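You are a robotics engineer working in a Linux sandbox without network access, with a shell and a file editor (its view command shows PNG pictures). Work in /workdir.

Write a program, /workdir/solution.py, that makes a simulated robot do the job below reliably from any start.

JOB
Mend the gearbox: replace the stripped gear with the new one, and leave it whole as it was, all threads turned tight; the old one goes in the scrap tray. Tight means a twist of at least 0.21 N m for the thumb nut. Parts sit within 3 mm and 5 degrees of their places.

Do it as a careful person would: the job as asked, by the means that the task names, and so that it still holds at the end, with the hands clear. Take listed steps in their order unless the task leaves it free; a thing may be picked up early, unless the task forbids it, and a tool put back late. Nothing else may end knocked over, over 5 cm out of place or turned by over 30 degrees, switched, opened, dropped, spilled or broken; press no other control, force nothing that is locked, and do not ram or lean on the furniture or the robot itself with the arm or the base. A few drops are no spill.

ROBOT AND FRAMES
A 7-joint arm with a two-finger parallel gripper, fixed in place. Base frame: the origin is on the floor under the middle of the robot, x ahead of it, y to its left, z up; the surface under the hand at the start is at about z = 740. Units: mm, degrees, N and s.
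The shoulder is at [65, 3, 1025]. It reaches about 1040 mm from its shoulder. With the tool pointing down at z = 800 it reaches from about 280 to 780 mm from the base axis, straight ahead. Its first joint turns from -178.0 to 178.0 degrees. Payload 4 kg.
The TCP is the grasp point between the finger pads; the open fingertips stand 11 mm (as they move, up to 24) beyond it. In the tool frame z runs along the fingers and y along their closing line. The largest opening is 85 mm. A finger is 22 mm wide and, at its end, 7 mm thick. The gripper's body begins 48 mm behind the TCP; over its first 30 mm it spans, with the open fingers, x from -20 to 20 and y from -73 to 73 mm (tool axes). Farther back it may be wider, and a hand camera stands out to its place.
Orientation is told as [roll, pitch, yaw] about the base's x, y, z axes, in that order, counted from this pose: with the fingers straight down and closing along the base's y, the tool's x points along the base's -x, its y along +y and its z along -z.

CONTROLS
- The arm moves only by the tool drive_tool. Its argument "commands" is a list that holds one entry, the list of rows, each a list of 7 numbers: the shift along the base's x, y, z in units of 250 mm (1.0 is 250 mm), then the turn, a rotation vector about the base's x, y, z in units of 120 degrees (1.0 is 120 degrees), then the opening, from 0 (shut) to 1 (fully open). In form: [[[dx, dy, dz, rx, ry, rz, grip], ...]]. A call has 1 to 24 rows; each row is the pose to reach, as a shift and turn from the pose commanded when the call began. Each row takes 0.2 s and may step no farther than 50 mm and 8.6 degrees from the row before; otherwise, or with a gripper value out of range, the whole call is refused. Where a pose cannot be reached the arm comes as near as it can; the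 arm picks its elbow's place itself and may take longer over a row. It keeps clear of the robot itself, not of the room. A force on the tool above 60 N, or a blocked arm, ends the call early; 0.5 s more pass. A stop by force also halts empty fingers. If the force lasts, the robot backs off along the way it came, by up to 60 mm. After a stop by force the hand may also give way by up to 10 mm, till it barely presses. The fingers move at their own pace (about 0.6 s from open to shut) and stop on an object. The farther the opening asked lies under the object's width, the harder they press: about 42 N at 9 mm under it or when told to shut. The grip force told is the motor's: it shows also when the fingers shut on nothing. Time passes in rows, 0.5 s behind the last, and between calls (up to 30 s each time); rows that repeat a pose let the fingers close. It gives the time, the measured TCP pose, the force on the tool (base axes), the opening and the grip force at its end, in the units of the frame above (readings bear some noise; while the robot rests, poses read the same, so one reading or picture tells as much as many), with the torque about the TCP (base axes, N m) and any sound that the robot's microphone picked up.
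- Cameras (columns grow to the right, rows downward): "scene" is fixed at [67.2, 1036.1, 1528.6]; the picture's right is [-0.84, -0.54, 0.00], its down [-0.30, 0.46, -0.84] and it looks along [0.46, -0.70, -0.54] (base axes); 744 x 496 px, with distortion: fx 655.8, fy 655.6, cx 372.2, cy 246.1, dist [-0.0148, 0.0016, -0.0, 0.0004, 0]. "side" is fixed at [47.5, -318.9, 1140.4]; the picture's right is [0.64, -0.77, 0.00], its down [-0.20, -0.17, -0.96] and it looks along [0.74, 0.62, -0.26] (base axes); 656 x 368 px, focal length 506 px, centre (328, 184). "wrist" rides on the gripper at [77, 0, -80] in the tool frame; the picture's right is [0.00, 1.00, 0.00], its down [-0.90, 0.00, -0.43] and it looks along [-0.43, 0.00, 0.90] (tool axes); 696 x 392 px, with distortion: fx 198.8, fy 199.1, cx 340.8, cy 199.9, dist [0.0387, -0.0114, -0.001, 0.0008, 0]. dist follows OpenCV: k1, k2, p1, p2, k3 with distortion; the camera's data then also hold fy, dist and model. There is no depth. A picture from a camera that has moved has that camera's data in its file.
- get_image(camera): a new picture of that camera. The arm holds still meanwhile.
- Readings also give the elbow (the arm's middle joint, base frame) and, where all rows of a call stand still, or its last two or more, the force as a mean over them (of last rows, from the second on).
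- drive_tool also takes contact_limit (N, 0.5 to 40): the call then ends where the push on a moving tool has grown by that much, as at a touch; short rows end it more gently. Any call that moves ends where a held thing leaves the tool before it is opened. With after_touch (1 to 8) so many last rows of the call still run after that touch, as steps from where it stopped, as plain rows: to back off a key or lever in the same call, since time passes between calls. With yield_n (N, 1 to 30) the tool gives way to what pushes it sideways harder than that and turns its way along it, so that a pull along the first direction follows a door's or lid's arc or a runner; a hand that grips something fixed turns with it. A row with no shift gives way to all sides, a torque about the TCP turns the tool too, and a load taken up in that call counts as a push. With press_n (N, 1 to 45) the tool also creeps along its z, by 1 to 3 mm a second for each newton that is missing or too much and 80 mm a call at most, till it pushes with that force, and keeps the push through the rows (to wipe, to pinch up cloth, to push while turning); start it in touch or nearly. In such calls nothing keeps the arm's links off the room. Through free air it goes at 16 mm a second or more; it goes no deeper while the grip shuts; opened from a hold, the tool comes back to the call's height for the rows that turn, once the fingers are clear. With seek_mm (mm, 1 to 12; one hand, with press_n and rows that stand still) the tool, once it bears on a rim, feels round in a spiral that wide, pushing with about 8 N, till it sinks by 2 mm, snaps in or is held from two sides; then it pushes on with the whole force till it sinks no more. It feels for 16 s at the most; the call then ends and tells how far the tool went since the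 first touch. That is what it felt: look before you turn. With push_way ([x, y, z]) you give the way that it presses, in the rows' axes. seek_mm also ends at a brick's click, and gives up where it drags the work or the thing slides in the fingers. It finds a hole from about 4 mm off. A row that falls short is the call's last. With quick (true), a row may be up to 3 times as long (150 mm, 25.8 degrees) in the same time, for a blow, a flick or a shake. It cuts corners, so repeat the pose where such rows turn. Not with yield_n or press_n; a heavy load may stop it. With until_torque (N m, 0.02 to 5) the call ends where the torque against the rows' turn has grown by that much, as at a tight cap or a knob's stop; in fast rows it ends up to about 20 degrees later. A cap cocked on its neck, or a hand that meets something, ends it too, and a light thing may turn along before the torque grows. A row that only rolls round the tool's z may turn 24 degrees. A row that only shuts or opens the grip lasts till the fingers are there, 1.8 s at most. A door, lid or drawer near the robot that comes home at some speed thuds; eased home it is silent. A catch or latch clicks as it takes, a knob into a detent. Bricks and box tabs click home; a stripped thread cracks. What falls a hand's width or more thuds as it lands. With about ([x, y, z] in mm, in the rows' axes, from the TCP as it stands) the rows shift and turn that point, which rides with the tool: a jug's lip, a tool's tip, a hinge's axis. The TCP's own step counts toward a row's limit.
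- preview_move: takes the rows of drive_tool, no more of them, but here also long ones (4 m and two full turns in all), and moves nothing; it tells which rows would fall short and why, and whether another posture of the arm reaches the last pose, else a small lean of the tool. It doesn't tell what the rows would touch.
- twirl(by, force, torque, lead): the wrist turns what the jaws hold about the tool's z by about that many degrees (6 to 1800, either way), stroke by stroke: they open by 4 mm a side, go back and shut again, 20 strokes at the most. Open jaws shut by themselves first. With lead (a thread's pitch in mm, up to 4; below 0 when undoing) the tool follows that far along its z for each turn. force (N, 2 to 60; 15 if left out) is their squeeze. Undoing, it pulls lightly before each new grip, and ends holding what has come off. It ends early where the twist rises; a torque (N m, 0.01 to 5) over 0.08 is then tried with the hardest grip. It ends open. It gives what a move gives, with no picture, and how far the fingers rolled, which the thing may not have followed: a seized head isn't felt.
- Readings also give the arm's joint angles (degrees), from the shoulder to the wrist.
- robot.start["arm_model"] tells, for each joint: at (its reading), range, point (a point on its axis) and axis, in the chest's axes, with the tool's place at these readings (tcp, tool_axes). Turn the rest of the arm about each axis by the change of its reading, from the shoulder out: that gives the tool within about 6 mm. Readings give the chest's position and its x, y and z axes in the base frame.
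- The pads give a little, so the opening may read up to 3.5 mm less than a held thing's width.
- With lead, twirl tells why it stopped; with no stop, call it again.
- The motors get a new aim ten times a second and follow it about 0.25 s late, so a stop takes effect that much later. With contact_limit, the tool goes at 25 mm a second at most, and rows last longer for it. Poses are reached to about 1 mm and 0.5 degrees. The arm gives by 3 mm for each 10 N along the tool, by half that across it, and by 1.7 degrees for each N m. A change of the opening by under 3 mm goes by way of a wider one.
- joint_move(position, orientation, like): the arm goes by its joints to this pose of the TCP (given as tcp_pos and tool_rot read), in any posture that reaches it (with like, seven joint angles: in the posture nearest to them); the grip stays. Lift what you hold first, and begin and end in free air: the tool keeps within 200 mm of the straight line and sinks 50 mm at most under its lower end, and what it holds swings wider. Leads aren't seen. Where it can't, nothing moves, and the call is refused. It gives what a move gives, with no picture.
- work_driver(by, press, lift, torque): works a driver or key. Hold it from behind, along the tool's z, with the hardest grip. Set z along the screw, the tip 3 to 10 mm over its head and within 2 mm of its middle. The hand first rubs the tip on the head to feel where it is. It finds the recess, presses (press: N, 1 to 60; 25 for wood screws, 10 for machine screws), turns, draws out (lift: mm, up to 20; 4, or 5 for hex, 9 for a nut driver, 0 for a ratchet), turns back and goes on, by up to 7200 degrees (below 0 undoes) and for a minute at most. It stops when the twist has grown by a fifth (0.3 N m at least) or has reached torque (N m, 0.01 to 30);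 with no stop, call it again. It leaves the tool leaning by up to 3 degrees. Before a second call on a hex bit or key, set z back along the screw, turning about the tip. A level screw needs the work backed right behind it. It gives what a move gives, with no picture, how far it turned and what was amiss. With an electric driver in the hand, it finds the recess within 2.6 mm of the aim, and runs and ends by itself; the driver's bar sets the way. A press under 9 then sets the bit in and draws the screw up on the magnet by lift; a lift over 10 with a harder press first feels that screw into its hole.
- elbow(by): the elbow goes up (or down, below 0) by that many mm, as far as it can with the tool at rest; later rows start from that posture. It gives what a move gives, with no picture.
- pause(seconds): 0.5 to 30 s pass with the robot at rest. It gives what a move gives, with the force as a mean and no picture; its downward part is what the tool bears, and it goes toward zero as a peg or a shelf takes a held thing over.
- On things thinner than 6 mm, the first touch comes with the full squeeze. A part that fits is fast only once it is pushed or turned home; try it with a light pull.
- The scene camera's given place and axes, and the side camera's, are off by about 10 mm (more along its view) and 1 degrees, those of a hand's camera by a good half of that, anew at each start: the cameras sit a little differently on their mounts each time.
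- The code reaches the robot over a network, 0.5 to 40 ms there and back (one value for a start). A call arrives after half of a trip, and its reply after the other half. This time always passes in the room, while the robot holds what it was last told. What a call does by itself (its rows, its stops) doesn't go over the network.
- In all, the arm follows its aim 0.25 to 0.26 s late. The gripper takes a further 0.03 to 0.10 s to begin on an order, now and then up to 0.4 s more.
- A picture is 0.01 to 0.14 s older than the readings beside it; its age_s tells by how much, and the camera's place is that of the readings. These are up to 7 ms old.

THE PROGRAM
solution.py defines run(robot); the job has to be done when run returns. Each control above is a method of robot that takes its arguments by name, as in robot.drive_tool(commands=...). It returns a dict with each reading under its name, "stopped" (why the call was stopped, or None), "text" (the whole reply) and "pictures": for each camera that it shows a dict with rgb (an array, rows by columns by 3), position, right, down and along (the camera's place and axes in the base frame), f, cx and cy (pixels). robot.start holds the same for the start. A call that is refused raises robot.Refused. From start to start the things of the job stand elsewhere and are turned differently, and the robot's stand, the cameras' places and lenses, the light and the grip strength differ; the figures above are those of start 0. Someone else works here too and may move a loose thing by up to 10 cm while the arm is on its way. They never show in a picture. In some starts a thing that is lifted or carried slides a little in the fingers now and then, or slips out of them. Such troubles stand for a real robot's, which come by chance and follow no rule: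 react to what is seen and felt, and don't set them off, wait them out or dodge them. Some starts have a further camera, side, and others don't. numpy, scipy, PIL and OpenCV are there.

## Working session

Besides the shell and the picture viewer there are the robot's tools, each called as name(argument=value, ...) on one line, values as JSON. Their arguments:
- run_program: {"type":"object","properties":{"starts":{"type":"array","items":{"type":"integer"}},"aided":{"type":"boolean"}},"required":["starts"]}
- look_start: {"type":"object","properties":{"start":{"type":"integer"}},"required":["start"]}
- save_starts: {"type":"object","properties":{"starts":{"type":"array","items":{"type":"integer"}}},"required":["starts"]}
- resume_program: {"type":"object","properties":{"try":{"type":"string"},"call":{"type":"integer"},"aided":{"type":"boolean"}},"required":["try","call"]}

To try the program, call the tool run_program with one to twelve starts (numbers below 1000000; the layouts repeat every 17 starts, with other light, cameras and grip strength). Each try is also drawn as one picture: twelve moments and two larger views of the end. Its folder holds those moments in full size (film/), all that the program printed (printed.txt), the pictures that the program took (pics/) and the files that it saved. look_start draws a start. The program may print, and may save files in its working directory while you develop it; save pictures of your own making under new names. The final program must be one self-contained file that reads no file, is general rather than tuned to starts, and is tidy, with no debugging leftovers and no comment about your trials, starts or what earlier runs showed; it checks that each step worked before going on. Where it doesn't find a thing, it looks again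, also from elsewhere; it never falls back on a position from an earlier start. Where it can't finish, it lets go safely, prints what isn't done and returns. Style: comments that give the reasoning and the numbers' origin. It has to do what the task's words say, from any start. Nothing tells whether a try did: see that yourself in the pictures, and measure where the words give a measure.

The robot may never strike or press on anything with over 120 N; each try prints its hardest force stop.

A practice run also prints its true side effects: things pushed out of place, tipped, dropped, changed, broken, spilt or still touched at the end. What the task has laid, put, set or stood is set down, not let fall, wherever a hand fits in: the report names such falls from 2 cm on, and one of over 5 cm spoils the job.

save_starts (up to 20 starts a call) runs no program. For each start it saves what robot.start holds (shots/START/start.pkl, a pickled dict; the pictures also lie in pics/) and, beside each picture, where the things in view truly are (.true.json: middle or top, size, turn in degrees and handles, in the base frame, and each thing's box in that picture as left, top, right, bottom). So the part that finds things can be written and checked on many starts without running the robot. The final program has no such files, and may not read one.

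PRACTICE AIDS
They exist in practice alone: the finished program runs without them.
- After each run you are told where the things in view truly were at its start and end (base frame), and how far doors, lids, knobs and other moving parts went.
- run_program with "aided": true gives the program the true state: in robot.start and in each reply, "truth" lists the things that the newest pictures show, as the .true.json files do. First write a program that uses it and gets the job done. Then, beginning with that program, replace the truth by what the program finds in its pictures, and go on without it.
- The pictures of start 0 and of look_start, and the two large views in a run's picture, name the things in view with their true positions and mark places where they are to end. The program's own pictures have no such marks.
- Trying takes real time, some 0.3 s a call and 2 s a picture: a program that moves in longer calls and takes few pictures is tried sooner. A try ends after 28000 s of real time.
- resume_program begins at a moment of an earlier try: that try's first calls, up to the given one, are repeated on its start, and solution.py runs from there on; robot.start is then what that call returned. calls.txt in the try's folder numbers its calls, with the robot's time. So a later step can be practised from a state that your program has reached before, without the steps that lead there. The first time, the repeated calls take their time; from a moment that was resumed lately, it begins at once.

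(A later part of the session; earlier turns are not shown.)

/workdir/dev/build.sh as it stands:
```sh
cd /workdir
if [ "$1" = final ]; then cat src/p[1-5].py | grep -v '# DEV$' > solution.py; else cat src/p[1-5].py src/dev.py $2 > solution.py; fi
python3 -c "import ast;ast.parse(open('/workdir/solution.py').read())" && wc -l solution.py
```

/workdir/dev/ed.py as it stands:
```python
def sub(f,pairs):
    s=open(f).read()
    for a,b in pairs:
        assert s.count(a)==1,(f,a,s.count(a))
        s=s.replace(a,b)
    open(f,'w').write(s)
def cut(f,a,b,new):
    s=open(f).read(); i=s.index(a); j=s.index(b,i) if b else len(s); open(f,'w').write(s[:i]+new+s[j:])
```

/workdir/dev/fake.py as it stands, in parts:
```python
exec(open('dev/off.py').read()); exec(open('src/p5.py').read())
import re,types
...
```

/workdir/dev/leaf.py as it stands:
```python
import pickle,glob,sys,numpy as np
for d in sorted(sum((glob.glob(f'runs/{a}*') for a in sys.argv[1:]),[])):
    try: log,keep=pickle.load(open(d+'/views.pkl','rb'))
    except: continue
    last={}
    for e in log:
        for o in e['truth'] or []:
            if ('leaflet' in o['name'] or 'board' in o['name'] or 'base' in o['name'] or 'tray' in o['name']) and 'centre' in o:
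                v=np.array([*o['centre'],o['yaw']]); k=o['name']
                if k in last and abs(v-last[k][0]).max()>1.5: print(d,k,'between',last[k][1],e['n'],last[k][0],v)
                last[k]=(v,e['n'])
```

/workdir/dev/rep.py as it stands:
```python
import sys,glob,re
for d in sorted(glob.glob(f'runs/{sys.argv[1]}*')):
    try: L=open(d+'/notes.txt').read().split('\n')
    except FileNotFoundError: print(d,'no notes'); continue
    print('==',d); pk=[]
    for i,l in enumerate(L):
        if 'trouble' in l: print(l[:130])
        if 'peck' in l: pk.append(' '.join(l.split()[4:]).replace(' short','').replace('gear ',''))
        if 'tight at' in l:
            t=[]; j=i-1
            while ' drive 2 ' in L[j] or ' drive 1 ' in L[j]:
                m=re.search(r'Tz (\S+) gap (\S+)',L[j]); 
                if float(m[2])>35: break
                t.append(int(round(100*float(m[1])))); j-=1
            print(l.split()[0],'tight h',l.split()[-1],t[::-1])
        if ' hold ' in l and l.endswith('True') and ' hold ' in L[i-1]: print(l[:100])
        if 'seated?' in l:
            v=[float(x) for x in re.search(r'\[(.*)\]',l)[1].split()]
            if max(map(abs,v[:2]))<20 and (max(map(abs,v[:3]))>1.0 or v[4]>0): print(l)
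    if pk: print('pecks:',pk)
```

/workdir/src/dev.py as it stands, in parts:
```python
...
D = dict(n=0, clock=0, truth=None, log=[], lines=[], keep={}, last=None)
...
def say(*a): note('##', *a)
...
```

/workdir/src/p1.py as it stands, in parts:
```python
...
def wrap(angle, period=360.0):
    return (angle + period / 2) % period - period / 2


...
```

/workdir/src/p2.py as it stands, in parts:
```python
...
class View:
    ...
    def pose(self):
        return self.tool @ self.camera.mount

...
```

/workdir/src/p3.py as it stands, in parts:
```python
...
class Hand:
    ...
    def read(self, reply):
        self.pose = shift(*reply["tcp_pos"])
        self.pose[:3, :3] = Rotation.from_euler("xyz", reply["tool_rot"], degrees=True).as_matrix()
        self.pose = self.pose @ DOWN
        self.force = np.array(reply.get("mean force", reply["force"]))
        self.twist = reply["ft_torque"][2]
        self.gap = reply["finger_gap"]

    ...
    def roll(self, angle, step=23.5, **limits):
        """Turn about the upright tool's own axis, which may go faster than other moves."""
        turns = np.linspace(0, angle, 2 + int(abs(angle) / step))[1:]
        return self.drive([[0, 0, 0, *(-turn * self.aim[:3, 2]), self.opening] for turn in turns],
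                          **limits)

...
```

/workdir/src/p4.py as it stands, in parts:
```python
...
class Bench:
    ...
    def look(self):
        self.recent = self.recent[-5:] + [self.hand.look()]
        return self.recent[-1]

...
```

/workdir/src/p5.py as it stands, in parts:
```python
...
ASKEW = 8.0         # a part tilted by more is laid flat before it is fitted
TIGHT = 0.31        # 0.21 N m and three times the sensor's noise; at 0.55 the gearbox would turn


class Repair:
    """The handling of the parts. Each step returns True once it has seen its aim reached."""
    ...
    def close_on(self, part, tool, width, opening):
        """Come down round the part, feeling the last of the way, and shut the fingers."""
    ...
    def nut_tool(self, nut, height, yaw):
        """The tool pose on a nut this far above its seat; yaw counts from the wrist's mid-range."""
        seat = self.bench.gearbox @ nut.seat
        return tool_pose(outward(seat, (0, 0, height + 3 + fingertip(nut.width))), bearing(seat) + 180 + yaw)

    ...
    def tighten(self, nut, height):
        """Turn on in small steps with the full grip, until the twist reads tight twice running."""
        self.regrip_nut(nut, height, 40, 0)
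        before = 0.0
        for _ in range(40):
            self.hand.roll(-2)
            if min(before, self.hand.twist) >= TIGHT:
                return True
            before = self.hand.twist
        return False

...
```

run_program(starts=[54,55,56,57,58,59,60,65,61,62], aided=true)

```text
start 54: the program ran to its end; ended at 1092 s after 729 calls; force stops 0; side effects: none; picture: runs/013_start54/film.png
truly, at the start (base frame, mm): new gear middle [742.0, -61.0, 758.0], turned -139.0 degrees; small gear middle [640.0, -74.0, 788.0], turned -90.0 degrees; large gear middle [640.0, -115.0, 788.0], turned -90.0 degrees; gearbox cover middle [640.0, -90.0, 803.0], turned -90.0 degrees; thumb nut middle [640.0, -4.0, 808.0], turned -90.0 degrees; thumb nut middle [640.0, -176.0, 808.0], turned -90.0 degrees; stripped gear middle [640.0, -74.0, 776.0], turned -90.0 degrees; scrap tray top [695.0, 125.0, 755.0], turned -90.0 degrees; gearbox base middle [640.0, -90.0, 784.0], turned -90.0 degrees; gearbox kit board middle [620.0, -90.0, 751.0], turned -90.0 degrees
truly, at the end (base frame, mm): new gear middle [641.0, -73.0, 776.0], turned -30.0 degrees; small gear middle [641.0, -73.0, 788.0], turned -30.0 degrees; large gear middle [641.0, -115.0, 788.0], turned 29.0 degrees; gearbox cover middle [641.0, -90.0, 803.0], turned -90.0 degrees; thumb nut middle [641.0, -4.0, 808.0], turned -3.0 degrees; thumb nut middle [640.0, -176.0, 808.0], turned -17.0 degrees; stripped gear middle [696.0, 126.0, 762.0], turned -95.0 degrees; scrap tray top [695.0, 125.0, 755.0], turned -90.0 degrees; gearbox base middle [641.0, -90.0, 784.0], turned -90.0 degrees; gearbox kit board middle [620.0, -90.0, 751.0], turned -90.0 degrees; scrap tray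 middle [695.0, 125.0, 765.0], turned -90.0 degrees; drive gearbox leaflet middle [890.0, -74.0, 873.0], turned -90.0 degrees
The gearbox is mended and the stripped gear lies in the scrap tray.
calls 729 clock 1091.9 real 1627 cpu 83 troubles 10 pecks 5

start 55: the program ran to its end; ended at 1268 s after 833 calls; force stops 0; side effects: none; picture: runs/013_start55/film.png
truly, at the start (base frame, mm): new gear middle [678.0, -227.0, 758.0], turned -42.0 degrees; gear spacer middle [640.0, 34.0, 776.0], turned -90.0 degrees; small gear middle [640.0, 76.0, 788.0], turned -90.0 degrees; large gear middle [640.0, 34.0, 788.0], turned -90.0 degrees; gearbox cover middle [640.0, 60.0, 803.0], turned -90.0 degrees; thumb nut middle [640.0, 146.0, 808.0], turned -90.0 degrees; thumb nut middle [640.0, -26.0, 808.0], turned -90.0 degrees; stripped gear middle [640.0, 76.0, 776.0], turned -90.0 degrees; scrap tray top [695.0, 275.0, 755.0], turned -90.0 degrees; gearbox base middle [640.0, 60.0, 784.0], turned -90.0 degrees; gearbox kit board middle [620.0, 60.0, 751.0], turned -90.0 degrees; scrap tray middle [695.0, 275.0, 765.0], turned -90.0 degrees
truly, at the end (base frame, mm): new gear middle [640.0, 76.0, 776.0], turned -30.0 degrees; gear spacer middle [639.0, 34.0, 776.0], turned -90.0 degrees; small gear middle [640.0, 76.0, 788.0], turned -90.0 degrees; large gear middle [640.0, 34.0, 788.0], turned -90.0 degrees; gearbox cover middle [640.0, 60.0, 803.0], turned -90.0 degrees; thumb nut middle [640.0, 146.0, 808.0], turned -160.0 degrees; thumb nut middle [639.0, -26.0, 808.0], turned 84.0 degrees; stripped gear middle [696.0, 276.0, 762.0], turned -84.0 degrees; scrap tray top [695.0, 275.0, 755.0], turned -90.0 degrees; gearbox base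 middle [640.0, 60.0, 784.0], turned -90.0 degrees; gearbox kit board middle [620.0, 60.0, 751.0], turned -90.0 degrees; scrap tray middle [695.0, 275.0, 765.0], turned -90.0 degrees; drive gearbox leaflet middle [887.0, 62.0, 873.0], turned -89.0 degrees
The gearbox is mended and the stripped gear lies in the scrap tray.
calls 833 clock 1268.4 real 1880 cpu 107 troubles 16 pecks 1

start 56: the program ran to its end; ended at 1062 s after 679 calls; force stops 0; side effects: none; picture: runs/013_start56/film.png
truly, at the start (base frame, mm): new gear middle [737.0, -7.0, 758.0], turned 96.0 degrees; small gear middle [640.0, -24.0, 788.0], turned -90.0 degrees; large gear middle [640.0, -66.0, 788.0], turned -90.0 degrees; gearbox cover middle [640.0, -40.0, 803.0], turned -90.0 degrees; thumb nut middle [640.0, 46.0, 808.0], turned -90.0 degrees; thumb nut middle [640.0, -126.0, 808.0], turned -90.0 degrees; stripped gear middle [640.0, -24.0, 776.0], turned -90.0 degrees; scrap tray top [695.0, 175.0, 755.0], turned -90.0 degrees; scrap tray middle [695.0, 175.0, 765.0], turned -90.0 degrees
truly, at the end (base frame, mm): new gear middle [640.0, -24.0, 776.0], turned 90.0 degrees; small gear middle [640.0, -24.0, 788.0], turned -90.0 degrees; large gear middle [640.0, -66.0, 788.0], turned -90.0 degrees; gearbox cover middle [640.0, -40.0, 803.0], turned -90.0 degrees; thumb nut middle [640.0, 46.0, 808.0], turned -121.0 degrees; thumb nut middle [640.0, -126.0, 808.0], turned -174.0 degrees; stripped gear middle [695.0, 176.0, 762.0], turned -91.0 degrees; scrap tray top [695.0, 175.0, 755.0], turned -90.0 degrees; gearbox base middle [640.0, -40.0, 784.0], turned -90.0 degrees; gearbox kit board middle [620.0, -40.0, 751.0], turned -90.0 degrees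; scrap tray middle [695.0, 175.0, 765.0], turned -90.0 degrees; drive gearbox leaflet middle [885.0, -40.0, 873.0], turned -90.0 degrees
The gearbox is mended and the stripped gear lies in the scrap tray.
calls 679 clock 1061.9 real 1482 cpu 72 troubles 6 pecks 2

start 57: the program ran to its end; ended at 1191 s after 772 calls; force stops 0; side effects: none; picture: runs/013_start57/film.png
truly, at the start (base frame, mm): new gear middle [692.0, -180.0, 758.0], turned 86.0 degrees; gear spacer middle [690.0, 34.0, 776.0], turned -90.0 degrees; small gear middle [690.0, 76.0, 788.0], turned -90.0 degrees; large gear middle [690.0, 34.0, 788.0], turned -90.0 degrees; gearbox cover middle [690.0, 60.0, 803.0], turned -90.0 degrees; thumb nut middle [690.0, 146.0, 808.0], turned -90.0 degrees; thumb nut middle [690.0, -26.0, 808.0], turned -90.0 degrees; stripped gear middle [690.0, 76.0, 776.0], turned -90.0 degrees; scrap tray top [745.0, 275.0, 755.0], turned -90.0 degrees; gearbox kit board middle [670.0, 60.0, 751.0], turned -90.0 degrees; gearbox base middle [690.0, 60.0, 784.0], turned -90.0 degrees; scrap tray middle [745.0, 275.0, 765.0], turned -90.0 degrees
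truly, at the end (base frame, mm): new gear middle [690.0, 77.0, 776.0], turned 90.0 degrees; gear spacer middle [690.0, 35.0, 776.0], turned -90.0 degrees; small gear middle [690.0, 77.0, 788.0], turned -150.0 degrees; large gear middle [690.0, 35.0, 788.0], turned 30.0 degrees; gearbox cover middle [690.0, 60.0, 803.0], turned -90.0 degrees; thumb nut middle [690.0, 146.0, 808.0], turned -98.0 degrees; thumb nut middle [690.0, -26.0, 808.0], turned -179.0 degrees; stripped gear middle [744.0, 275.0, 762.0], turned -160.0 degrees; scrap tray top [745.0, 275.0, 755.0], turned -90.0 degrees; gearbox base middle [690.0, 60.0, 784.0], turned -90.0 degrees; gearbox kit board middle [670.0, 60.0, 751.0], turned -90.0 degrees; scrap tray middle [745.0, 275.0, 765.0], turned -90.0 degrees; drive gearbox leaflet middle [942.0, 97.0, 873.0], turned -90.0 degrees
The gearbox is mended and the stripped gear lies in the scrap tray.
calls 772 clock 1190.6 real 1744 cpu 110 troubles 13 pecks 5

start 58: the program ran to its end; ended at 1276 s after 832 calls; force stops 0; side effects: none; picture: runs/013_start58/film.png
truly, at the start (base frame, mm): new gear middle [707.0, -220.0, 758.0], turned -9.0 degrees; gear spacer middle [690.0, -66.0, 776.0], turned -90.0 degrees; small gear middle [690.0, -24.0, 788.0], turned -90.0 degrees; large gear middle [690.0, -66.0, 788.0], turned -90.0 degrees; gearbox cover middle [690.0, -40.0, 803.0], turned -90.0 degrees; thumb nut middle [690.0, 46.0, 808.0], turned -90.0 degrees; thumb nut middle [690.0, -126.0, 808.0], turned -90.0 degrees; stripped gear middle [690.0, -24.0, 776.0], turned -90.0 degrees; scrap tray top [745.0, 175.0, 755.0], turned -90.0 degrees; gearbox base middle [690.0, -40.0, 784.0], turned -90.0 degrees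; gearbox kit board middle [670.0, -40.0, 751.0], turned -90.0 degrees
truly, at the end (base frame, mm): new gear middle [690.0, -23.0, 776.0], turned -28.0 degrees; gear spacer middle [689.0, -65.0, 776.0], turned -90.0 degrees; small gear middle [690.0, -23.0, 788.0], turned -90.0 degrees; large gear middle [690.0, -65.0, 788.0], turned -90.0 degrees; gearbox cover middle [690.0, -40.0, 803.0], turned -90.0 degrees; thumb nut middle [689.0, 46.0, 808.0], turned -61.0 degrees; thumb nut middle [690.0, -126.0, 808.0], turned -95.0 degrees; stripped gear middle [745.0, 177.0, 762.0], turned -152.0 degrees; scrap tray top [745.0, 175.0, 755.0], turned -90.0 degrees; gearbox base middle [690.0, -40.0, 784.0], turned -90.0 degrees; gearbox kit board middle [670.0, -40.0, 751.0], turned -90.0 degrees; scrap tray middle [745.0, 175.0, 765.0], turned -90.0 degrees; drive gearbox leaflet middle [945.0, 8.0, 873.0], turned -89.0 degrees
The gearbox is mended and the stripped gear lies in the scrap tray.
calls 832 clock 1276.0 real 1777 cpu 97 troubles 13 pecks 5

start 59: the program ran to its end; ended at 972 s after 646 calls; force stops 0; side effects: none; picture: runs/013_start59/film.png
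truly, at the start (base frame, mm): new gear middle [801.0, -12.0, 758.0], turned -5.0 degrees; small gear middle [690.0, -24.0, 788.0], turned -90.0 degrees; large gear middle [690.0, -65.0, 788.0], turned -90.0 degrees; gearbox cover middle [690.0, -40.0, 803.0], turned -90.0 degrees; thumb nut middle [690.0, 46.0, 808.0], turned -90.0 degrees; thumb nut middle [690.0, -126.0, 808.0], turned -90.0 degrees; stripped gear middle [690.0, -24.0, 776.0], turned -90.0 degrees; scrap tray top [745.0, 175.0, 755.0], turned -90.0 degrees
truly, at the end (base frame, mm): new gear middle [690.0, -23.0, 776.0], turned 90.0 degrees; small gear middle [690.0, -23.0, 788.0], turned -90.0 degrees; large gear middle [689.0, -65.0, 788.0], turned -90.0 degrees; gearbox cover middle [689.0, -40.0, 803.0], turned -91.0 degrees; thumb nut middle [690.0, 46.0, 808.0], turned -179.0 degrees; thumb nut middle [689.0, -126.0, 808.0], turned -97.0 degrees; stripped gear middle [745.0, 175.0, 762.0], turned -152.0 degrees; scrap tray top [745.0, 175.0, 755.0], turned -90.0 degrees; gearbox base middle [690.0, -40.0, 784.0], turned -90.0 degrees; gearbox kit board middle [670.0, -40.0, 751.0], turned -90.0 degrees; scrap tray middle [745.0, 175.0, 765.0], turned -90.0 degrees; drive gearbox leaflet middle [935.0, -40.0, 873.0], turned -90.0 degrees
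The gearbox is mended and the stripped gear lies in the scrap tray.
calls 646 clock 972.2 real 1404 cpu 63 troubles 8 pecks 5

start 60: the program ran to its end; ended at 1155 s after 774 calls; force stops 0; side effects: none; picture: runs/013_start60/film.png
truly, at the start (base frame, mm): new gear middle [770.0, -140.0, 758.0], turned 84.0 degrees; small gear middle [690.0, -24.0, 788.0], turned -90.0 degrees; large gear middle [690.0, -66.0, 788.0], turned -90.0 degrees; gearbox cover middle [690.0, -40.0, 803.0], turned -90.0 degrees; thumb nut middle [690.0, 46.0, 808.0], turned -90.0 degrees; thumb nut middle [690.0, -126.0, 808.0], turned -90.0 degrees; stripped gear middle [690.0, -24.0, 776.0], turned -90.0 degrees; scrap tray top [745.0, 175.0, 755.0], turned -90.0 degrees
truly, at the end (base frame, mm): new gear middle [690.0, -23.0, 776.0], turned 150.0 degrees; small gear middle [690.0, -23.0, 788.0], turned -90.0 degrees; large gear middle [690.0, -65.0, 788.0], turned -90.0 degrees; gearbox cover middle [690.0, -40.0, 803.0], turned -90.0 degrees; thumb nut middle [690.0, 46.0, 808.0], turned -76.0 degrees; thumb nut middle [690.0, -126.0, 808.0], turned -101.0 degrees; stripped gear middle [745.0, 175.0, 762.0], turned -167.0 degrees; scrap tray top [745.0, 175.0, 755.0], turned -90.0 degrees; gearbox base middle [690.0, -40.0, 784.0], turned -90.0 degrees; gearbox kit board middle [670.0, -40.0, 751.0], turned -90.0 degrees; scrap tray middle [745.0, 175.0, 765.0], turned -90.0 degrees; drive gearbox leaflet middle [937.0, -34.0, 873.0], turned -91.0 degrees
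The gearbox is mended and the stripped gear lies in the scrap tray.
calls 774 clock 1155.1 real 1671 cpu 101 troubles 15 pecks 0

start 65: the program ran to its end; ended at 1262 s after 794 calls; force stops 0; side effects: none; picture: runs/013_start65/film.png
truly, at the start (base frame, mm): new gear middle [708.0, -62.0, 758.0], turned 11.0 degrees; gear spacer middle [740.0, 84.0, 776.0], turned -90.0 degrees; small gear middle [740.0, 126.0, 788.0], turned -90.0 degrees; large gear middle [740.0, 84.0, 788.0], turned -90.0 degrees; gearbox cover middle [740.0, 110.0, 803.0], turned -90.0 degrees; thumb nut middle [740.0, 196.0, 808.0], turned -90.0 degrees; thumb nut middle [740.0, 24.0, 808.0], turned -90.0 degrees; stripped gear middle [740.0, 126.0, 776.0], turned -90.0 degrees; scrap tray top [795.0, 325.0, 755.0], turned -90.0 degrees; gearbox kit board middle [720.0, 110.0, 751.0], turned -90.0 degrees; gearbox base middle [740.0, 110.0, 784.0], turned -90.0 degrees; scrap tray middle [795.0, 325.0, 765.0], turned -90.0 degrees
truly, at the end (base frame, mm): new gear middle [740.0, 126.0, 776.0], turned 92.0 degrees; gear spacer middle [741.0, 84.0, 776.0], turned -90.0 degrees; small gear middle [740.0, 126.0, 788.0], turned -90.0 degrees; large gear middle [740.0, 84.0, 788.0], turned -90.0 degrees; gearbox cover middle [740.0, 110.0, 803.0], turned -90.0 degrees; thumb nut middle [740.0, 196.0, 808.0], turned -81.0 degrees; thumb nut middle [740.0, 24.0, 808.0], turned 175.0 degrees; stripped gear middle [793.0, 324.0, 762.0], turned -158.0 degrees; scrap tray top [795.0, 325.0, 755.0], turned -90.0 degrees; gearbox base middle [740.0, 110.0, 784.0], turned -90.0 degrees; gearbox kit board middle [720.0, 110.0, 751.0], turned -90.0 degrees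; scrap tray middle [795.0, 325.0, 765.0], turned -90.0 degrees; drive gearbox leaflet middle [985.0, 110.0, 873.0], turned -90.0 degrees
The gearbox is mended and the stripped gear lies in the scrap tray.
calls 794 clock 1262.3 real 1860 cpu 108 troubles 15 pecks 6

start 61: the program ran to its end; ended at 1120 s after 715 calls; force stops 0; side effects: none; picture: runs/013_start61/film.png
truly, at the start (base frame, mm): new gear middle [723.0, -141.0, 758.0], turned -87.0 degrees; small gear middle [640.0, 26.0, 788.0], turned -90.0 degrees; large gear middle [640.0, -15.0, 788.0], turned -90.0 degrees; gearbox cover middle [640.0, 10.0, 803.0], turned -90.0 degrees; thumb nut middle [640.0, 96.0, 808.0], turned -90.0 degrees; thumb nut middle [640.0, -76.0, 808.0], turned -90.0 degrees; stripped gear middle [640.0, 26.0, 776.0], turned -90.0 degrees; scrap tray top [695.0, 225.0, 755.0], turned -90.0 degrees; gearbox base middle [640.0, 10.0, 784.0], turned -90.0 degrees; scrap tray middle [695.0, 225.0, 765.0], turned -90.0 degrees; gearbox kit board middle [620.0, 10.0, 751.0], turned -90.0 degrees
truly, at the end (base frame, mm): new gear middle [640.0, 26.0, 776.0], turned -90.0 degrees; small gear middle [640.0, 26.0, 788.0], turned -90.0 degrees; large gear middle [640.0, -16.0, 788.0], turned -91.0 degrees; gearbox cover middle [640.0, 10.0, 803.0], turned -90.0 degrees; thumb nut middle [640.0, 96.0, 808.0], turned -168.0 degrees; thumb nut middle [639.0, -76.0, 808.0], turned 4.0 degrees; stripped gear middle [696.0, 225.0, 762.0], turned -87.0 degrees; scrap tray top [695.0, 225.0, 755.0], turned -90.0 degrees; gearbox base middle [640.0, 10.0, 784.0], turned -90.0 degrees; gearbox kit board middle [620.0, 10.0, 751.0], turned -90.0 degrees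; scrap tray middle [695.0, 225.0, 765.0], turned -90.0 degrees; drive gearbox leaflet middle [896.0, -4.0, 873.0], turned -90.0 degrees
The gearbox is mended and the stripped gear lies in the scrap tray.
calls 715 clock 1120.0 real 1631 cpu 96 troubles 9 pecks 0

start 62: the program ran to its end; ended at 1095 s after 690 calls; force stops 0; side effects: none; picture: runs/013_start62/film.png
truly, at the start (base frame, mm): new gear middle [751.0, -185.0, 758.0], turned 76.0 degrees; gear spacer middle [690.0, 34.0, 776.0], turned -90.0 degrees; small gear middle [690.0, 76.0, 788.0], turned -90.0 degrees; large gear middle [690.0, 34.0, 788.0], turned -90.0 degrees; gearbox cover middle [690.0, 60.0, 803.0], turned -90.0 degrees; thumb nut middle [690.0, 146.0, 808.0], turned -90.0 degrees; thumb nut middle [690.0, -26.0, 808.0], turned -90.0 degrees; stripped gear middle [690.0, 76.0, 776.0], turned -90.0 degrees; scrap tray top [745.0, 275.0, 755.0], turned -90.0 degrees; scrap tray middle [745.0, 275.0, 765.0], turned -90.0 degrees; gearbox kit board middle [670.0, 60.0, 751.0], turned -90.0 degrees; gearbox base middle [690.0, 60.0, 784.0], turned -90.0 degrees
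truly, at the end (base frame, mm): new gear middle [690.0, 77.0, 776.0], turned 90.0 degrees; gear spacer middle [690.0, 35.0, 776.0], turned -90.0 degrees; small gear middle [690.0, 77.0, 788.0], turned -90.0 degrees; large gear middle [690.0, 35.0, 788.0], turned -90.0 degrees; gearbox cover middle [690.0, 61.0, 803.0], turned -90.0 degrees; thumb nut middle [689.0, 147.0, 808.0], turned -142.0 degrees; thumb nut middle [690.0, -25.0, 808.0], turned -177.0 degrees; stripped gear middle [745.0, 274.0, 762.0], turned -160.0 degrees; scrap tray top [745.0, 275.0, 755.0], turned -90.0 degrees; gearbox base middle [690.0, 61.0, 784.0], turned -90.0 degrees; gearbox kit board middle [670.0, 60.0, 751.0], turned -90.0 degrees; scrap tray middle [745.0, 275.0, 765.0], turned -90.0 degrees; drive gearbox leaflet middle [938.0, 74.0, 873.0], turned -90.0 degrees
The gearbox is mended and the stripped gear lies in the scrap tray.
calls 690 clock 1095.1 real 1638 cpu 63 troubles 5 pecks 0
```

```bash
cd /workdir; cat src/x1.py; python3 dev/leaf.py 013; cat runs/013_start*/notes.txt | grep trouble | sed 's/.*trouble: //' | sed 's/[0-9]\+/N/g' | sort | uniq -c | sort -rn; ls dev runs | head -150 | tr '\n' ' '
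```

```text
_steps = Repair.steps
def steps(self):
    yield next(_steps(self))
    yield 'x', lambda: (self.bench.find_gearbox(), self.bench.find(self.bench.tray), self.bench.find(self.bench.new), self.take(self.bench.new), self.bench.travel(raised(self.hand.aim, 80), rest=1), self.bench.look(), self.park(), self.bench.find(self.bench.new))
Repair.steps = steps
     26 PRACTICE SLIP of the thumb nut
     20 the thumb nut has to be laid flat first
     11 PRACTICE SLIP of the large gear
     11 PRACTICE SLIP of the cover
     10 PRACTICE SLIP of the stripped gear
     10 PRACTICE SLIP of the small gear
      7 PRACTICE SLIP of the new gear
      4 the cover has to be laid flat first
      3 stopped in row N: the held thing left the tool; the commanded pose is now the measured one
      2 the large gear has to be laid flat first
      2 the fingers shut to N mm, which is not the cover
      1 the small gear has to be laid flat first
      1 the fingers shut to N mm, which is not the new gear
      1 the arm fell short of its aim
      1 stopped in row N: the held thing left the tool; the commanded pose is now the measured on
dev: bak build.sh e1.py e2.py e3.py e4.py e5.py ed.py fake.py leaf.py lib0.py lib1.py mont.py mount2.pkl mounts.pkl mountsB.pkl mountsC.pkl nuts.pkl off.py rep.py short.sh show.sh summ.py t1.py t10.py t11.py t12.py t13.py t14.py t15.py t16.py t17.py t18.py t19.py t2.py t20.py t21.py t22.py t23.py t23b.py t24.py t25.py t26.py t27.py t3.py t4.py t5.py t6.py t7.py t8.py t9.py v0.py  runs: 002_start0 003_start0 004_start10 004_start2 005_start2 006_start1 006_start10 006_start14 006_start15 006_start3 006_start5 006_start7 006_start8 007_start1 007_start10 007_start14 007_start15 007_start5 007_start7 008_start1 008_start10 008_start14 008_start7 009_start1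 009_start20 009_start21 009_start22 009_start23 009_start25 009_start26 009_start28 010_start29 010_start30 010_start31 010_start32 010_start33 010_start34 010_start36 010_start37 010_start39 010_start42 011_start12 011_start14 011_start15 011_start19 011_start3 011_start8 012_start44 012_start45 012_start46 012_start47 012_start48 012_start49 012_start50 012_start51 012_start52 012_start53 013_start54 013_start55 013_start56 013_start57 013_start58 013_start59 013_start60 013_start61 013_start62 013_start65 
```

View /workdir/runs/013_start65/film.png

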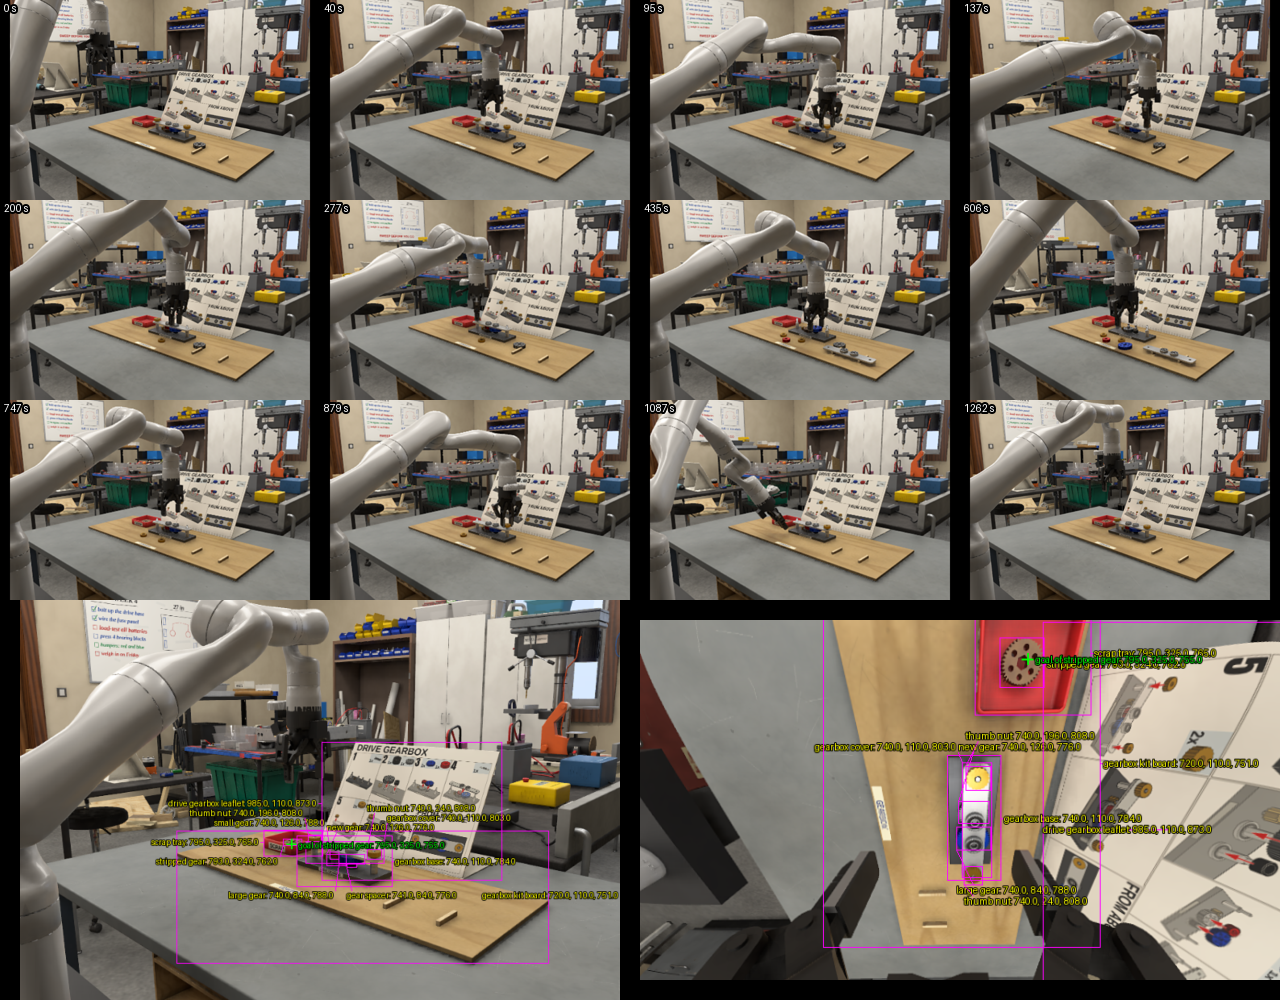

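```bash
cd /workdir && cat > src/x4.py <<'EOF'

# practice only: after the job, measure the twist at which each nut starts to move
_steps = Repair.steps
_way = np.random.default_rng().choice([-1, 1])
def probe(R, nut, way):
    R.close_on(nut, R.nut_tool(nut, 0, 0), nut.width, nut.width + 11)
    out = []
    for i in range(16):
        R.hand.look()
        o = min((o for o in D['truth'] if o['name'] == 'thumb nut'), key=lambda o: np.linalg.norm(o['centre'][:2] - nut.pose[:2, 3]))
        out.append('%.0f@%s' % (100 * R.hand.twist, o['yaw']))
        if R.hand.twist > 0.6: break
        R.hand.roll(1.0 * way)
    say('PROBE', 'undo' if way > 0 else 'tighten', ' '.join(out))
    return True
def steps(self):
    s = list(_steps(self))
    yield from s[:-1]
    yield 'probe', probe, self, self.bench.nuts[0], _way
    yield 'probe', probe, self, self.bench.nuts[1], -_way
    yield s[-1]
Repair.steps = steps
EOF
sh dev/build.sh dev src/x4.py; grep -h -B6 "fell short" runs/013_start*/notes.txt | cut -c1-200
```

```text
1613 solution.py
399 614 drive 5 {} [590.6  63.6 861.3 270.1   0.1   0.1] miss [-1.83 -4.54 -0.77  0.06  0.1  -0.1 ] F [ 0.1 -0.4  0. ] Tz -0.04 gap 60.00 
400 615 drive 1 {} [590.5  63.4 861.2 270.1  -0.    0.1] miss [-1.87 -4.26 -0.61  0.06 -0.01 -0.09] F [-0.04  0.09  0.19] Tz 0.00 gap 0.00 
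400 615 ##   trouble: PRACTICE SLIP of the large gear
401 616 drive 5 {} [590.4  63.4 861.2 270.1  -0.    0.1] miss [-1.87 -4.36 -0.61  0.06 -0.01 -0.09] F [ 0.12 -0.32 -0.08] Tz 0.03 gap 0.00 
402 617 drive 1 {} [590.5  63.4 861.2 270.1   0.    0. ] miss [-0.   0.1 -0.  -0.1  0.   0. ] F [0.   0.16 0.11] Tz -0.02 gap 66.10 
403 619 drive 7 {} [697.4 -97.6 860.3 269.8   0.    0. ] miss [2.35 7.21 0.22 0.   0.   0.2 ] F [ 0.25 -0.21  0.08] Tz 0.02 gap 85.20 
403 619 ##   trouble: the arm fell short of its aim
```

run_program(starts=[66,67,68,69,70,63], aided=true)

```text
start 66: the program ran to its end; ended at 938 s after 642 calls; force stops 0; side effects: none; picture: runs/014_start66/film.png
truly, at the start (base frame, mm): new gear middle [555.0, -327.0, 758.0], turned 104.0 degrees; small gear middle [640.0, -174.0, 788.0], turned -90.0 degrees; large gear middle [640.0, -216.0, 788.0], turned -90.0 degrees; gearbox cover middle [640.0, -190.0, 803.0], turned -90.0 degrees; thumb nut middle [640.0, -104.0, 808.0], turned -90.0 degrees; thumb nut middle [640.0, -276.0, 808.0], turned -90.0 degrees; stripped gear middle [640.0, -174.0, 776.0], turned -90.0 degrees; scrap tray top [695.0, 25.0, 755.0], turned -90.0 degrees; scrap tray middle [695.0, 25.0, 765.0], turned -90.0 degrees
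truly, at the end (base frame, mm): new gear middle [640.0, -173.0, 776.0], turned 90.0 degrees; small gear middle [640.0, -173.0, 788.0], turned -30.0 degrees; large gear middle [640.0, -215.0, 788.0], turned -90.0 degrees; gearbox cover middle [640.0, -189.0, 803.0], turned -90.0 degrees; thumb nut middle [640.0, -104.0, 808.0], turned -120.0 degrees; thumb nut middle [640.0, -276.0, 808.0], turned -145.0 degrees; stripped gear middle [695.0, 25.0, 762.0], turned -88.0 degrees; scrap tray top [695.0, 25.0, 755.0], turned -90.0 degrees; gearbox base middle [640.0, -190.0, 784.0], turned -90.0 degrees; gearbox kit board middle [620.0, -190.0, 751.0], turned -90.0 degrees; scrap tray middle [695.0, 25.0, 765.0], turned -90.0 degrees; drive gearbox leaflet middle [894.0, -203.0, 873.0], turned -88.0 degrees
The gearbox is mended and the stripped gear lies in the scrap tray.
calls 642 clock 937.7 real 1520 cpu 58 troubles 1 pecks 0

start 67: the program ran to its end; ended at 935 s after 657 calls; force stops 0; side effects: none; picture: runs/014_start67/film.png
truly, at the start (base frame, mm): new gear middle [696.0, -147.0, 758.0], turned -124.0 degrees; small gear middle [640.0, 26.0, 788.0], turned -90.0 degrees; large gear middle [640.0, -16.0, 788.0], turned -90.0 degrees; gearbox cover middle [640.0, 10.0, 803.0], turned -90.0 degrees; thumb nut middle [640.0, 96.0, 808.0], turned -90.0 degrees; thumb nut middle [640.0, -76.0, 808.0], turned -90.0 degrees; stripped gear middle [640.0, 26.0, 776.0], turned -90.0 degrees; scrap tray top [695.0, 225.0, 755.0], turned -90.0 degrees
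truly, at the end (base frame, mm): new gear middle [640.0, 26.0, 776.0], turned -150.0 degrees; large gear middle [640.0, -16.0, 788.0], turned -90.0 degrees; gearbox cover middle [640.0, 10.0, 803.0], turned -90.0 degrees; thumb nut middle [640.0, 96.0, 808.0], turned -178.0 degrees; thumb nut middle [639.0, -76.0, 808.0], turned -146.0 degrees; stripped gear middle [695.0, 225.0, 762.0], turned -87.0 degrees; scrap tray top [695.0, 225.0, 755.0], turned -90.0 degrees; gearbox base middle [640.0, 10.0, 784.0], turned -90.0 degrees; gearbox kit board middle [620.0, 10.0, 751.0], turned -90.0 degrees; scrap tray middle [695.0, 225.0, 765.0], turned -90.0 degrees; drive gearbox leaflet middle [889.0, 7.0, 873.0], turned -89.0 degrees
The gearbox is mended and the stripped gear lies in the scrap tray.
calls 657 clock 934.9 real 1527 cpu 54 troubles 0 pecks 3

start 68: the program ran to its end; ended at 908 s after 628 calls; force stops 0; side effects: none; picture: runs/014_start68/film.png
truly, at the start (base frame, mm): new gear middle [744.0, -12.0, 758.0], turned 68.0 degrees; gear spacer middle [640.0, 185.0, 776.0], turned -90.0 degrees; small gear middle [640.0, 226.0, 788.0], turned -90.0 degrees; large gear middle [640.0, 185.0, 788.0], turned -90.0 degrees; gearbox cover middle [640.0, 210.0, 803.0], turned -90.0 degrees; thumb nut middle [640.0, 296.0, 808.0], turned -90.0 degrees; thumb nut middle [640.0, 124.0, 808.0], turned -90.0 degrees; stripped gear middle [640.0, 226.0, 776.0], turned -90.0 degrees; scrap tray top [695.0, 425.0, 755.0], turned -90.0 degrees; gearbox kit board middle [620.0, 210.0, 751.0], turned -90.0 degrees; gearbox base middle [640.0, 210.0, 784.0], turned -90.0 degrees
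truly, at the end (base frame, mm): new gear middle [640.0, 226.0, 776.0], turned 90.0 degrees; gear spacer middle [639.0, 185.0, 776.0], turned -90.0 degrees; small gear middle [640.0, 226.0, 788.0], turned -90.0 degrees; large gear middle [639.0, 184.0, 788.0], turned -90.0 degrees; gearbox cover middle [640.0, 210.0, 803.0], turned -91.0 degrees; thumb nut middle [640.0, 296.0, 808.0], turned 176.0 degrees; thumb nut middle [639.0, 124.0, 808.0], turned -176.0 degrees; stripped gear middle [693.0, 424.0, 762.0], turned -149.0 degrees; scrap tray top [695.0, 425.0, 755.0], turned -90.0 degrees; gearbox base middle [640.0, 210.0, 784.0], turned -90.0 degrees; gearbox kit board middle [620.0, 210.0, 751.0], turned -90.0 degrees; scrap tray middle [695.0, 425.0, 765.0], turned -90.0 degrees; drive gearbox leaflet middle [894.0, 219.0, 873.0], turned -89.0 degrees
The gearbox is mended and the stripped gear lies in the scrap tray.
calls 628 clock 908.2 real 1510 cpu 53 troubles 0 pecks 0

start 69: the program ran to its end; ended at 955 s after 665 calls; force stops 0; side effects: none; picture: runs/014_start69/film.png
truly, at the start (base frame, mm): new gear middle [792.0, -259.0, 758.0], turned 34.0 degrees; gear spacer middle [690.0, -16.0, 776.0], turned -90.0 degrees; small gear middle [690.0, 26.0, 788.0], turned -90.0 degrees; large gear middle [690.0, -16.0, 788.0], turned -90.0 degrees; gearbox cover middle [690.0, 10.0, 803.0], turned -90.0 degrees; thumb nut middle [690.0, 96.0, 808.0], turned -90.0 degrees; thumb nut middle [690.0, -76.0, 808.0], turned -90.0 degrees; stripped gear middle [690.0, 26.0, 776.0], turned -90.0 degrees; scrap tray top [745.0, 225.0, 755.0], turned -90.0 degrees; gearbox kit board middle [670.0, 10.0, 751.0], turned -90.0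 degrees; gearbox base middle [690.0, 10.0, 784.0], turned -90.0 degrees
truly, at the end (base frame, mm): new gear middle [690.0, 26.0, 776.0], turned 150.0 degrees; gear spacer middle [690.0, -15.0, 776.0], turned -90.0 degrees; small gear middle [690.0, 26.0, 788.0], turned -90.0 degrees; large gear middle [690.0, -15.0, 788.0], turned -90.0 degrees; gearbox cover middle [690.0, 10.0, 803.0], turned -90.0 degrees; thumb nut middle [690.0, 96.0, 808.0], turned 38.0 degrees; thumb nut middle [690.0, -76.0, 808.0], turned -121.0 degrees; stripped gear middle [745.0, 225.0, 762.0], turned -163.0 degrees; scrap tray top [745.0, 225.0, 755.0], turned -90.0 degrees; gearbox base middle [690.0, 10.0, 784.0], turned -90.0 degrees; gearbox kit board middle [670.0, 10.0, 751.0], turned -90.0 degrees; scrap tray middle [745.0, 225.0, 765.0], turned -90.0 degrees; drive gearbox leaflet middle [937.0, 16.0, 873.0], turned -90.0 degrees
The gearbox is mended and the stripped gear lies in the scrap tray.
calls 665 clock 954.6 real 1625 cpu 57 troubles 2 pecks 0

start 70: the program ran to its end; ended at 910 s after 634 calls; force stops 0; side effects: none; picture: runs/014_start70/film.png
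truly, at the start (base frame, mm): new gear middle [639.0, -301.0, 758.0], turned -100.0 degrees; gear spacer middle [640.0, -116.0, 776.0], turned -90.0 degrees; small gear middle [640.0, -74.0, 788.0], turned -90.0 degrees; large gear middle [640.0, -116.0, 788.0], turned -90.0 degrees; gearbox cover middle [640.0, -90.0, 803.0], turned -90.0 degrees; thumb nut middle [640.0, -4.0, 808.0], turned -90.0 degrees; thumb nut middle [640.0, -176.0, 808.0], turned -90.0 degrees; stripped gear middle [640.0, -74.0, 776.0], turned -90.0 degrees; scrap tray top [695.0, 125.0, 755.0], turned -90.0 degrees; gearbox base middle [640.0, -90.0, 784.0], turned -90.0 degrees; gearbox kit board middle [620.0, -90.0, 751.0], turned -90.0 degrees
truly, at the end (base frame, mm): new gear middle [639.0, -74.0, 776.0], turned -90.0 degrees; gear spacer middle [639.0, -115.0, 776.0], turned -90.0 degrees; small gear middle [639.0, -74.0, 788.0], turned -90.0 degrees; large gear middle [639.0, -116.0, 788.0], turned -90.0 degrees; gearbox cover middle [640.0, -90.0, 803.0], turned -90.0 degrees; thumb nut middle [639.0, -4.0, 808.0], turned 159.0 degrees; thumb nut middle [639.0, -176.0, 808.0], turned -142.0 degrees; stripped gear middle [694.0, 125.0, 762.0], turned -155.0 degrees; scrap tray top [695.0, 125.0, 755.0], turned -90.0 degrees; gearbox base middle [639.0, -90.0, 784.0], turned -90.0 degrees; gearbox kit board middle [620.0, -90.0, 751.0], turned -90.0 degrees; scrap tray middle [695.0, 125.0, 765.0], turned -90.0 degrees; drive gearbox leaflet middle [885.0, -116.0, 873.0], turned -91.0 degrees
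The gearbox is mended and the stripped gear lies in the scrap tray.
calls 634 clock 910.1 real 1497 cpu 52 troubles 0 pecks 1

start 63: the program ran to its end; ended at 927 s after 650 calls; force stops 0; side effects: none; picture: runs/014_start63/film.png
truly, at the start (base frame, mm): new gear middle [725.0, -174.0, 758.0], turned 50.0 degrees; small gear middle [640.0, -24.0, 788.0], turned -90.0 degrees; large gear middle [640.0, -66.0, 788.0], turned -90.0 degrees; gearbox cover middle [640.0, -40.0, 803.0], turned -90.0 degrees; thumb nut middle [640.0, 46.0, 808.0], turned -90.0 degrees; thumb nut middle [640.0, -126.0, 808.0], turned -90.0 degrees; stripped gear middle [640.0, -24.0, 776.0], turned -90.0 degrees; scrap tray top [695.0, 175.0, 755.0], turned -90.0 degrees; scrap tray middle [695.0, 175.0, 765.0], turned -90.0 degrees; gearbox base middle [640.0, -40.0, 784.0], turned -90.0 degrees; gearbox kit board middle [620.0, -40.0, 751.0], turned -90.0 degrees
truly, at the end (base frame, mm): new gear middle [640.0, -24.0, 776.0], turned 30.0 degrees; small gear middle [640.0, -24.0, 788.0], turned -89.0 degrees; large gear middle [640.0, -66.0, 788.0], turned -91.0 degrees; gearbox cover middle [640.0, -40.0, 803.0], turned -90.0 degrees; thumb nut middle [640.0, 46.0, 808.0], turned 179.0 degrees; thumb nut middle [639.0, -126.0, 808.0], turned -126.0 degrees; stripped gear middle [695.0, 176.0, 762.0], turned -91.0 degrees; scrap tray top [695.0, 175.0, 755.0], turned -90.0 degrees; gearbox base middle [640.0, -40.0, 784.0], turned -90.0 degrees; gearbox kit board middle [620.0, -40.0, 751.0], turned -90.0 degrees; scrap tray middle [695.0, 175.0, 765.0], turned -90.0 degrees; drive gearbox leaflet middle [893.0, -39.0, 873.0], turned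 -88.0 degrees
The gearbox is mended and the stripped gear lies in the scrap tray.
calls 650 clock 927.2 real 1592 cpu 52 troubles 0 pecks 5
```

```bash
cd /workdir; for s in runs/014_start*; do echo $s; grep -h "PROBE\|trouble" $s/notes.txt | cut -d' ' -f4- ; done; python3 dev/rep.py 014 | grep "tight\|=="
```

```text
runs/014_start63
PROBE undo -15@-141.0 -23@-141.0 -22@-140.0 -12@-139.0 -34@-138.0 -30@-137.0 -19@-136.0 -25@-135.0 -6@-134.0 -22@-133.0 -24@-132.0 -14@-131.0 -17@-130.0 -6@-129.0 -8@-128.0 -8@-127.0
PROBE tighten -12@180.0 26@180.0 28@180.0 34@179.0 31@179.0 33@179.0 21@179.0 27@179.0 21@179.0 23@179.0 20@179.0 23@179.0 18@179.0 13@179.0 12@179.0 11@179.0
runs/014_start66
  trouble: the fingers shut to 0 mm, which is not the small gear
PROBE tighten 3@-137.0 8@-137.0 21@-137.0 34@-138.0 37@-138.0 32@-139.0 45@-140.0 32@-141.0 45@-141.0 39@-142.0 39@-143.0 49@-144.0 64@-145.0
PROBE undo -4@-136.0 -18@-135.0 -26@-134.0 -25@-133.0 -22@-132.0 -17@-131.0 -14@-130.0 -7@-129.0 -17@-128.0 -3@-127.0 -12@-126.0 -7@-125.0 -4@-124.0 -12@-123.0 -3@-122.0 2@-121.0
runs/014_start67
PROBE tighten -15@-145.0 14@-145.0 30@-145.0 0@-145.0 22@-146.0 11@-146.0 21@-146.0 22@-146.0 17@-146.0 13@-146.0 22@-146.0 18@-146.0 4@-146.0 18@-146.0 9@-146.0 12@-146.0
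PROBE undo 10@-179.0 -6@-178.0 -8@-178.0 -8@-178.0 -11@-178.0 -15@-178.0 -1@-178.0 -9@-178.0 -3@-178.0 -2@-178.0 -4@-178.0 7@-178.0 6@-178.0 9@-178.0 7@-178.0 -8@-178.0
runs/014_start68
PROBE undo 13@-176.0 -10@-176.0 -14@-176.0 -11@-176.0 -5@-176.0 10@-176.0 -4@-176.0 8@-176.0 1@-176.0 1@-176.0 8@-176.0 15@-176.0 12@-176.0 13@-176.0 -5@-176.0 -14@-176.0
PROBE tighten -3@-177.0 41@-177.0 22@-178.0 46@-179.0 52@-180.0 49@180.0 42@179.0 33@178.0 40@177.0 26@176.0 61@176.0
runs/014_start69
  trouble: stopped in row 6: the held thing left the tool; the commanded pose is now the measured one
  trouble: the thumb nut has to be laid flat first
PROBE undo -3@-136.0 -14@-136.0 -26@-135.0 -30@-134.0 -13@-133.0 -8@-132.0 -19@-131.0 -12@-130.0 -14@-129.0 -15@-128.0 -11@-127.0 -1@-126.0 -5@-125.0 -10@-124.0 -9@-123.0 1@-122.0
PROBE tighten 14@44.0 24@43.0 35@43.0 36@42.0 45@41.0 39@41.0 30@40.0 39@40.0 32@40.0 35@39.0 28@39.0 37@39.0 29@39.0 34@39.0 19@39.0 30@38.0
runs/014_start70
PROBE tighten 5@-139.0 9@-139.0 2@-139.0 2@-139.0 -11@-139.0 -13@-139.0 -12@-139.0 -9@-138.0 -5@-138.0 6@-138.0 19@-138.0 23@-139.0 36@-139.0 40@-140.0 48@-140.0 47@-141.0
PROBE undo 3@143.0 -27@144.0 -30@145.0 -16@146.0 -25@147.0 -21@148.0 -11@149.0 -15@150.0 -15@151.0 -9@152.0 -10@153.0 -14@154.0 -9@155.0 -7@156.0 -13@157.0 -2@158.0
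== runs/014_start63
461 tight h -0.9 [-4, 19, 22, 24, 33, 30, 36, 33]
563 tight h -0.9 [1, 2, -2, -1, -19, -11, 16, 25, 27, 14, 27, 44, 49]
== runs/014_start66
467 tight h -1.3 [0, 26, 15, 37, 34]
562 tight h -1.3 [-12, -6, 15, 26, 33, 35]
== runs/014_start67
467 tight h -1.1 [1, -1, -10, 12, 26, 28, 27, 44, 27, 43, 30, 62, 60]
570 tight h -1.0 [4, 20, 9, 16, 7, 2, 3, -3, -7, 19, 23, 22, 36, 34]
== runs/014_start68
458 tight h -1.0 [5, 14, 13, 12, 7, 1, -2, -8, -13, 14, 25, 26, 35, 36]
552 tight h -1.2 [-5, 17, 28, 31, 32]
== runs/014_start69
456 tight h -1.1 [-8, -18, 13, 18, 25, 24, 33, 34]
578 tight h -1.6 [-11, 20, 16, 12, 7, 4, 0, -5, -6, -20, -1, 17, 24, 35, 36]
== runs/014_start70
452 tight h -1.2 [10, 30, 28, 25, 44, 48]
547 tight h -1.0 [-8, 16, 22, 22, 32, 43]
```

```bash
cd /workdir && python3 - <<'EOF'
exec(open('dev/ed.py').read())
sub('src/p5.py',[('''TIGHT = 0.31        # 0.21 N m and three times the sensor's noise; at 0.55 the gearbox would turn
''','''TIGHT = 0.31        # the task's 0.21 N m and three times the sensor's noise
FIRM = 0.45         # the twist aimed at; the loose gearbox would turn along at about 0.55
STIFFNESS = 0.015   # N m that each degree adds once a nut bears on the cover
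'''),
('''        """Turn on in small steps with the full grip, until the twist reads tight twice running."""
''','''        """Turn on in small steps with the full grip, until the twist reads tight twice running.
        A last nudge adds a margin, which can't be insisted on: a weak grip slips over the lobes."""
'''),
('''            if min(before, self.hand.twist) >= TIGHT:
                return True
''','''            if min(before, self.hand.twist) >= TIGHT:
                self.hand.roll(-np.clip((FIRM - (before + self.hand.twist) / 2) / STIFFNESS, 1, 5), step=2)
                return True
''')])
sub('src/x4.py',[("self.bench.nuts[0], _way","self.bench.nuts[0], 1"),("self.bench.nuts[1], -_way","self.bench.nuts[1], 1"),("range(16)","range(30)"),
("        if R.hand.twist > 0.6: break\n","        if i == 0: y0 = o['yaw']\n        if abs(wrap(o['yaw'] - y0)) > 16: break\n")])
EOF
sh dev/build.sh dev src/x4.py
```

```text
1618 solution.py
```

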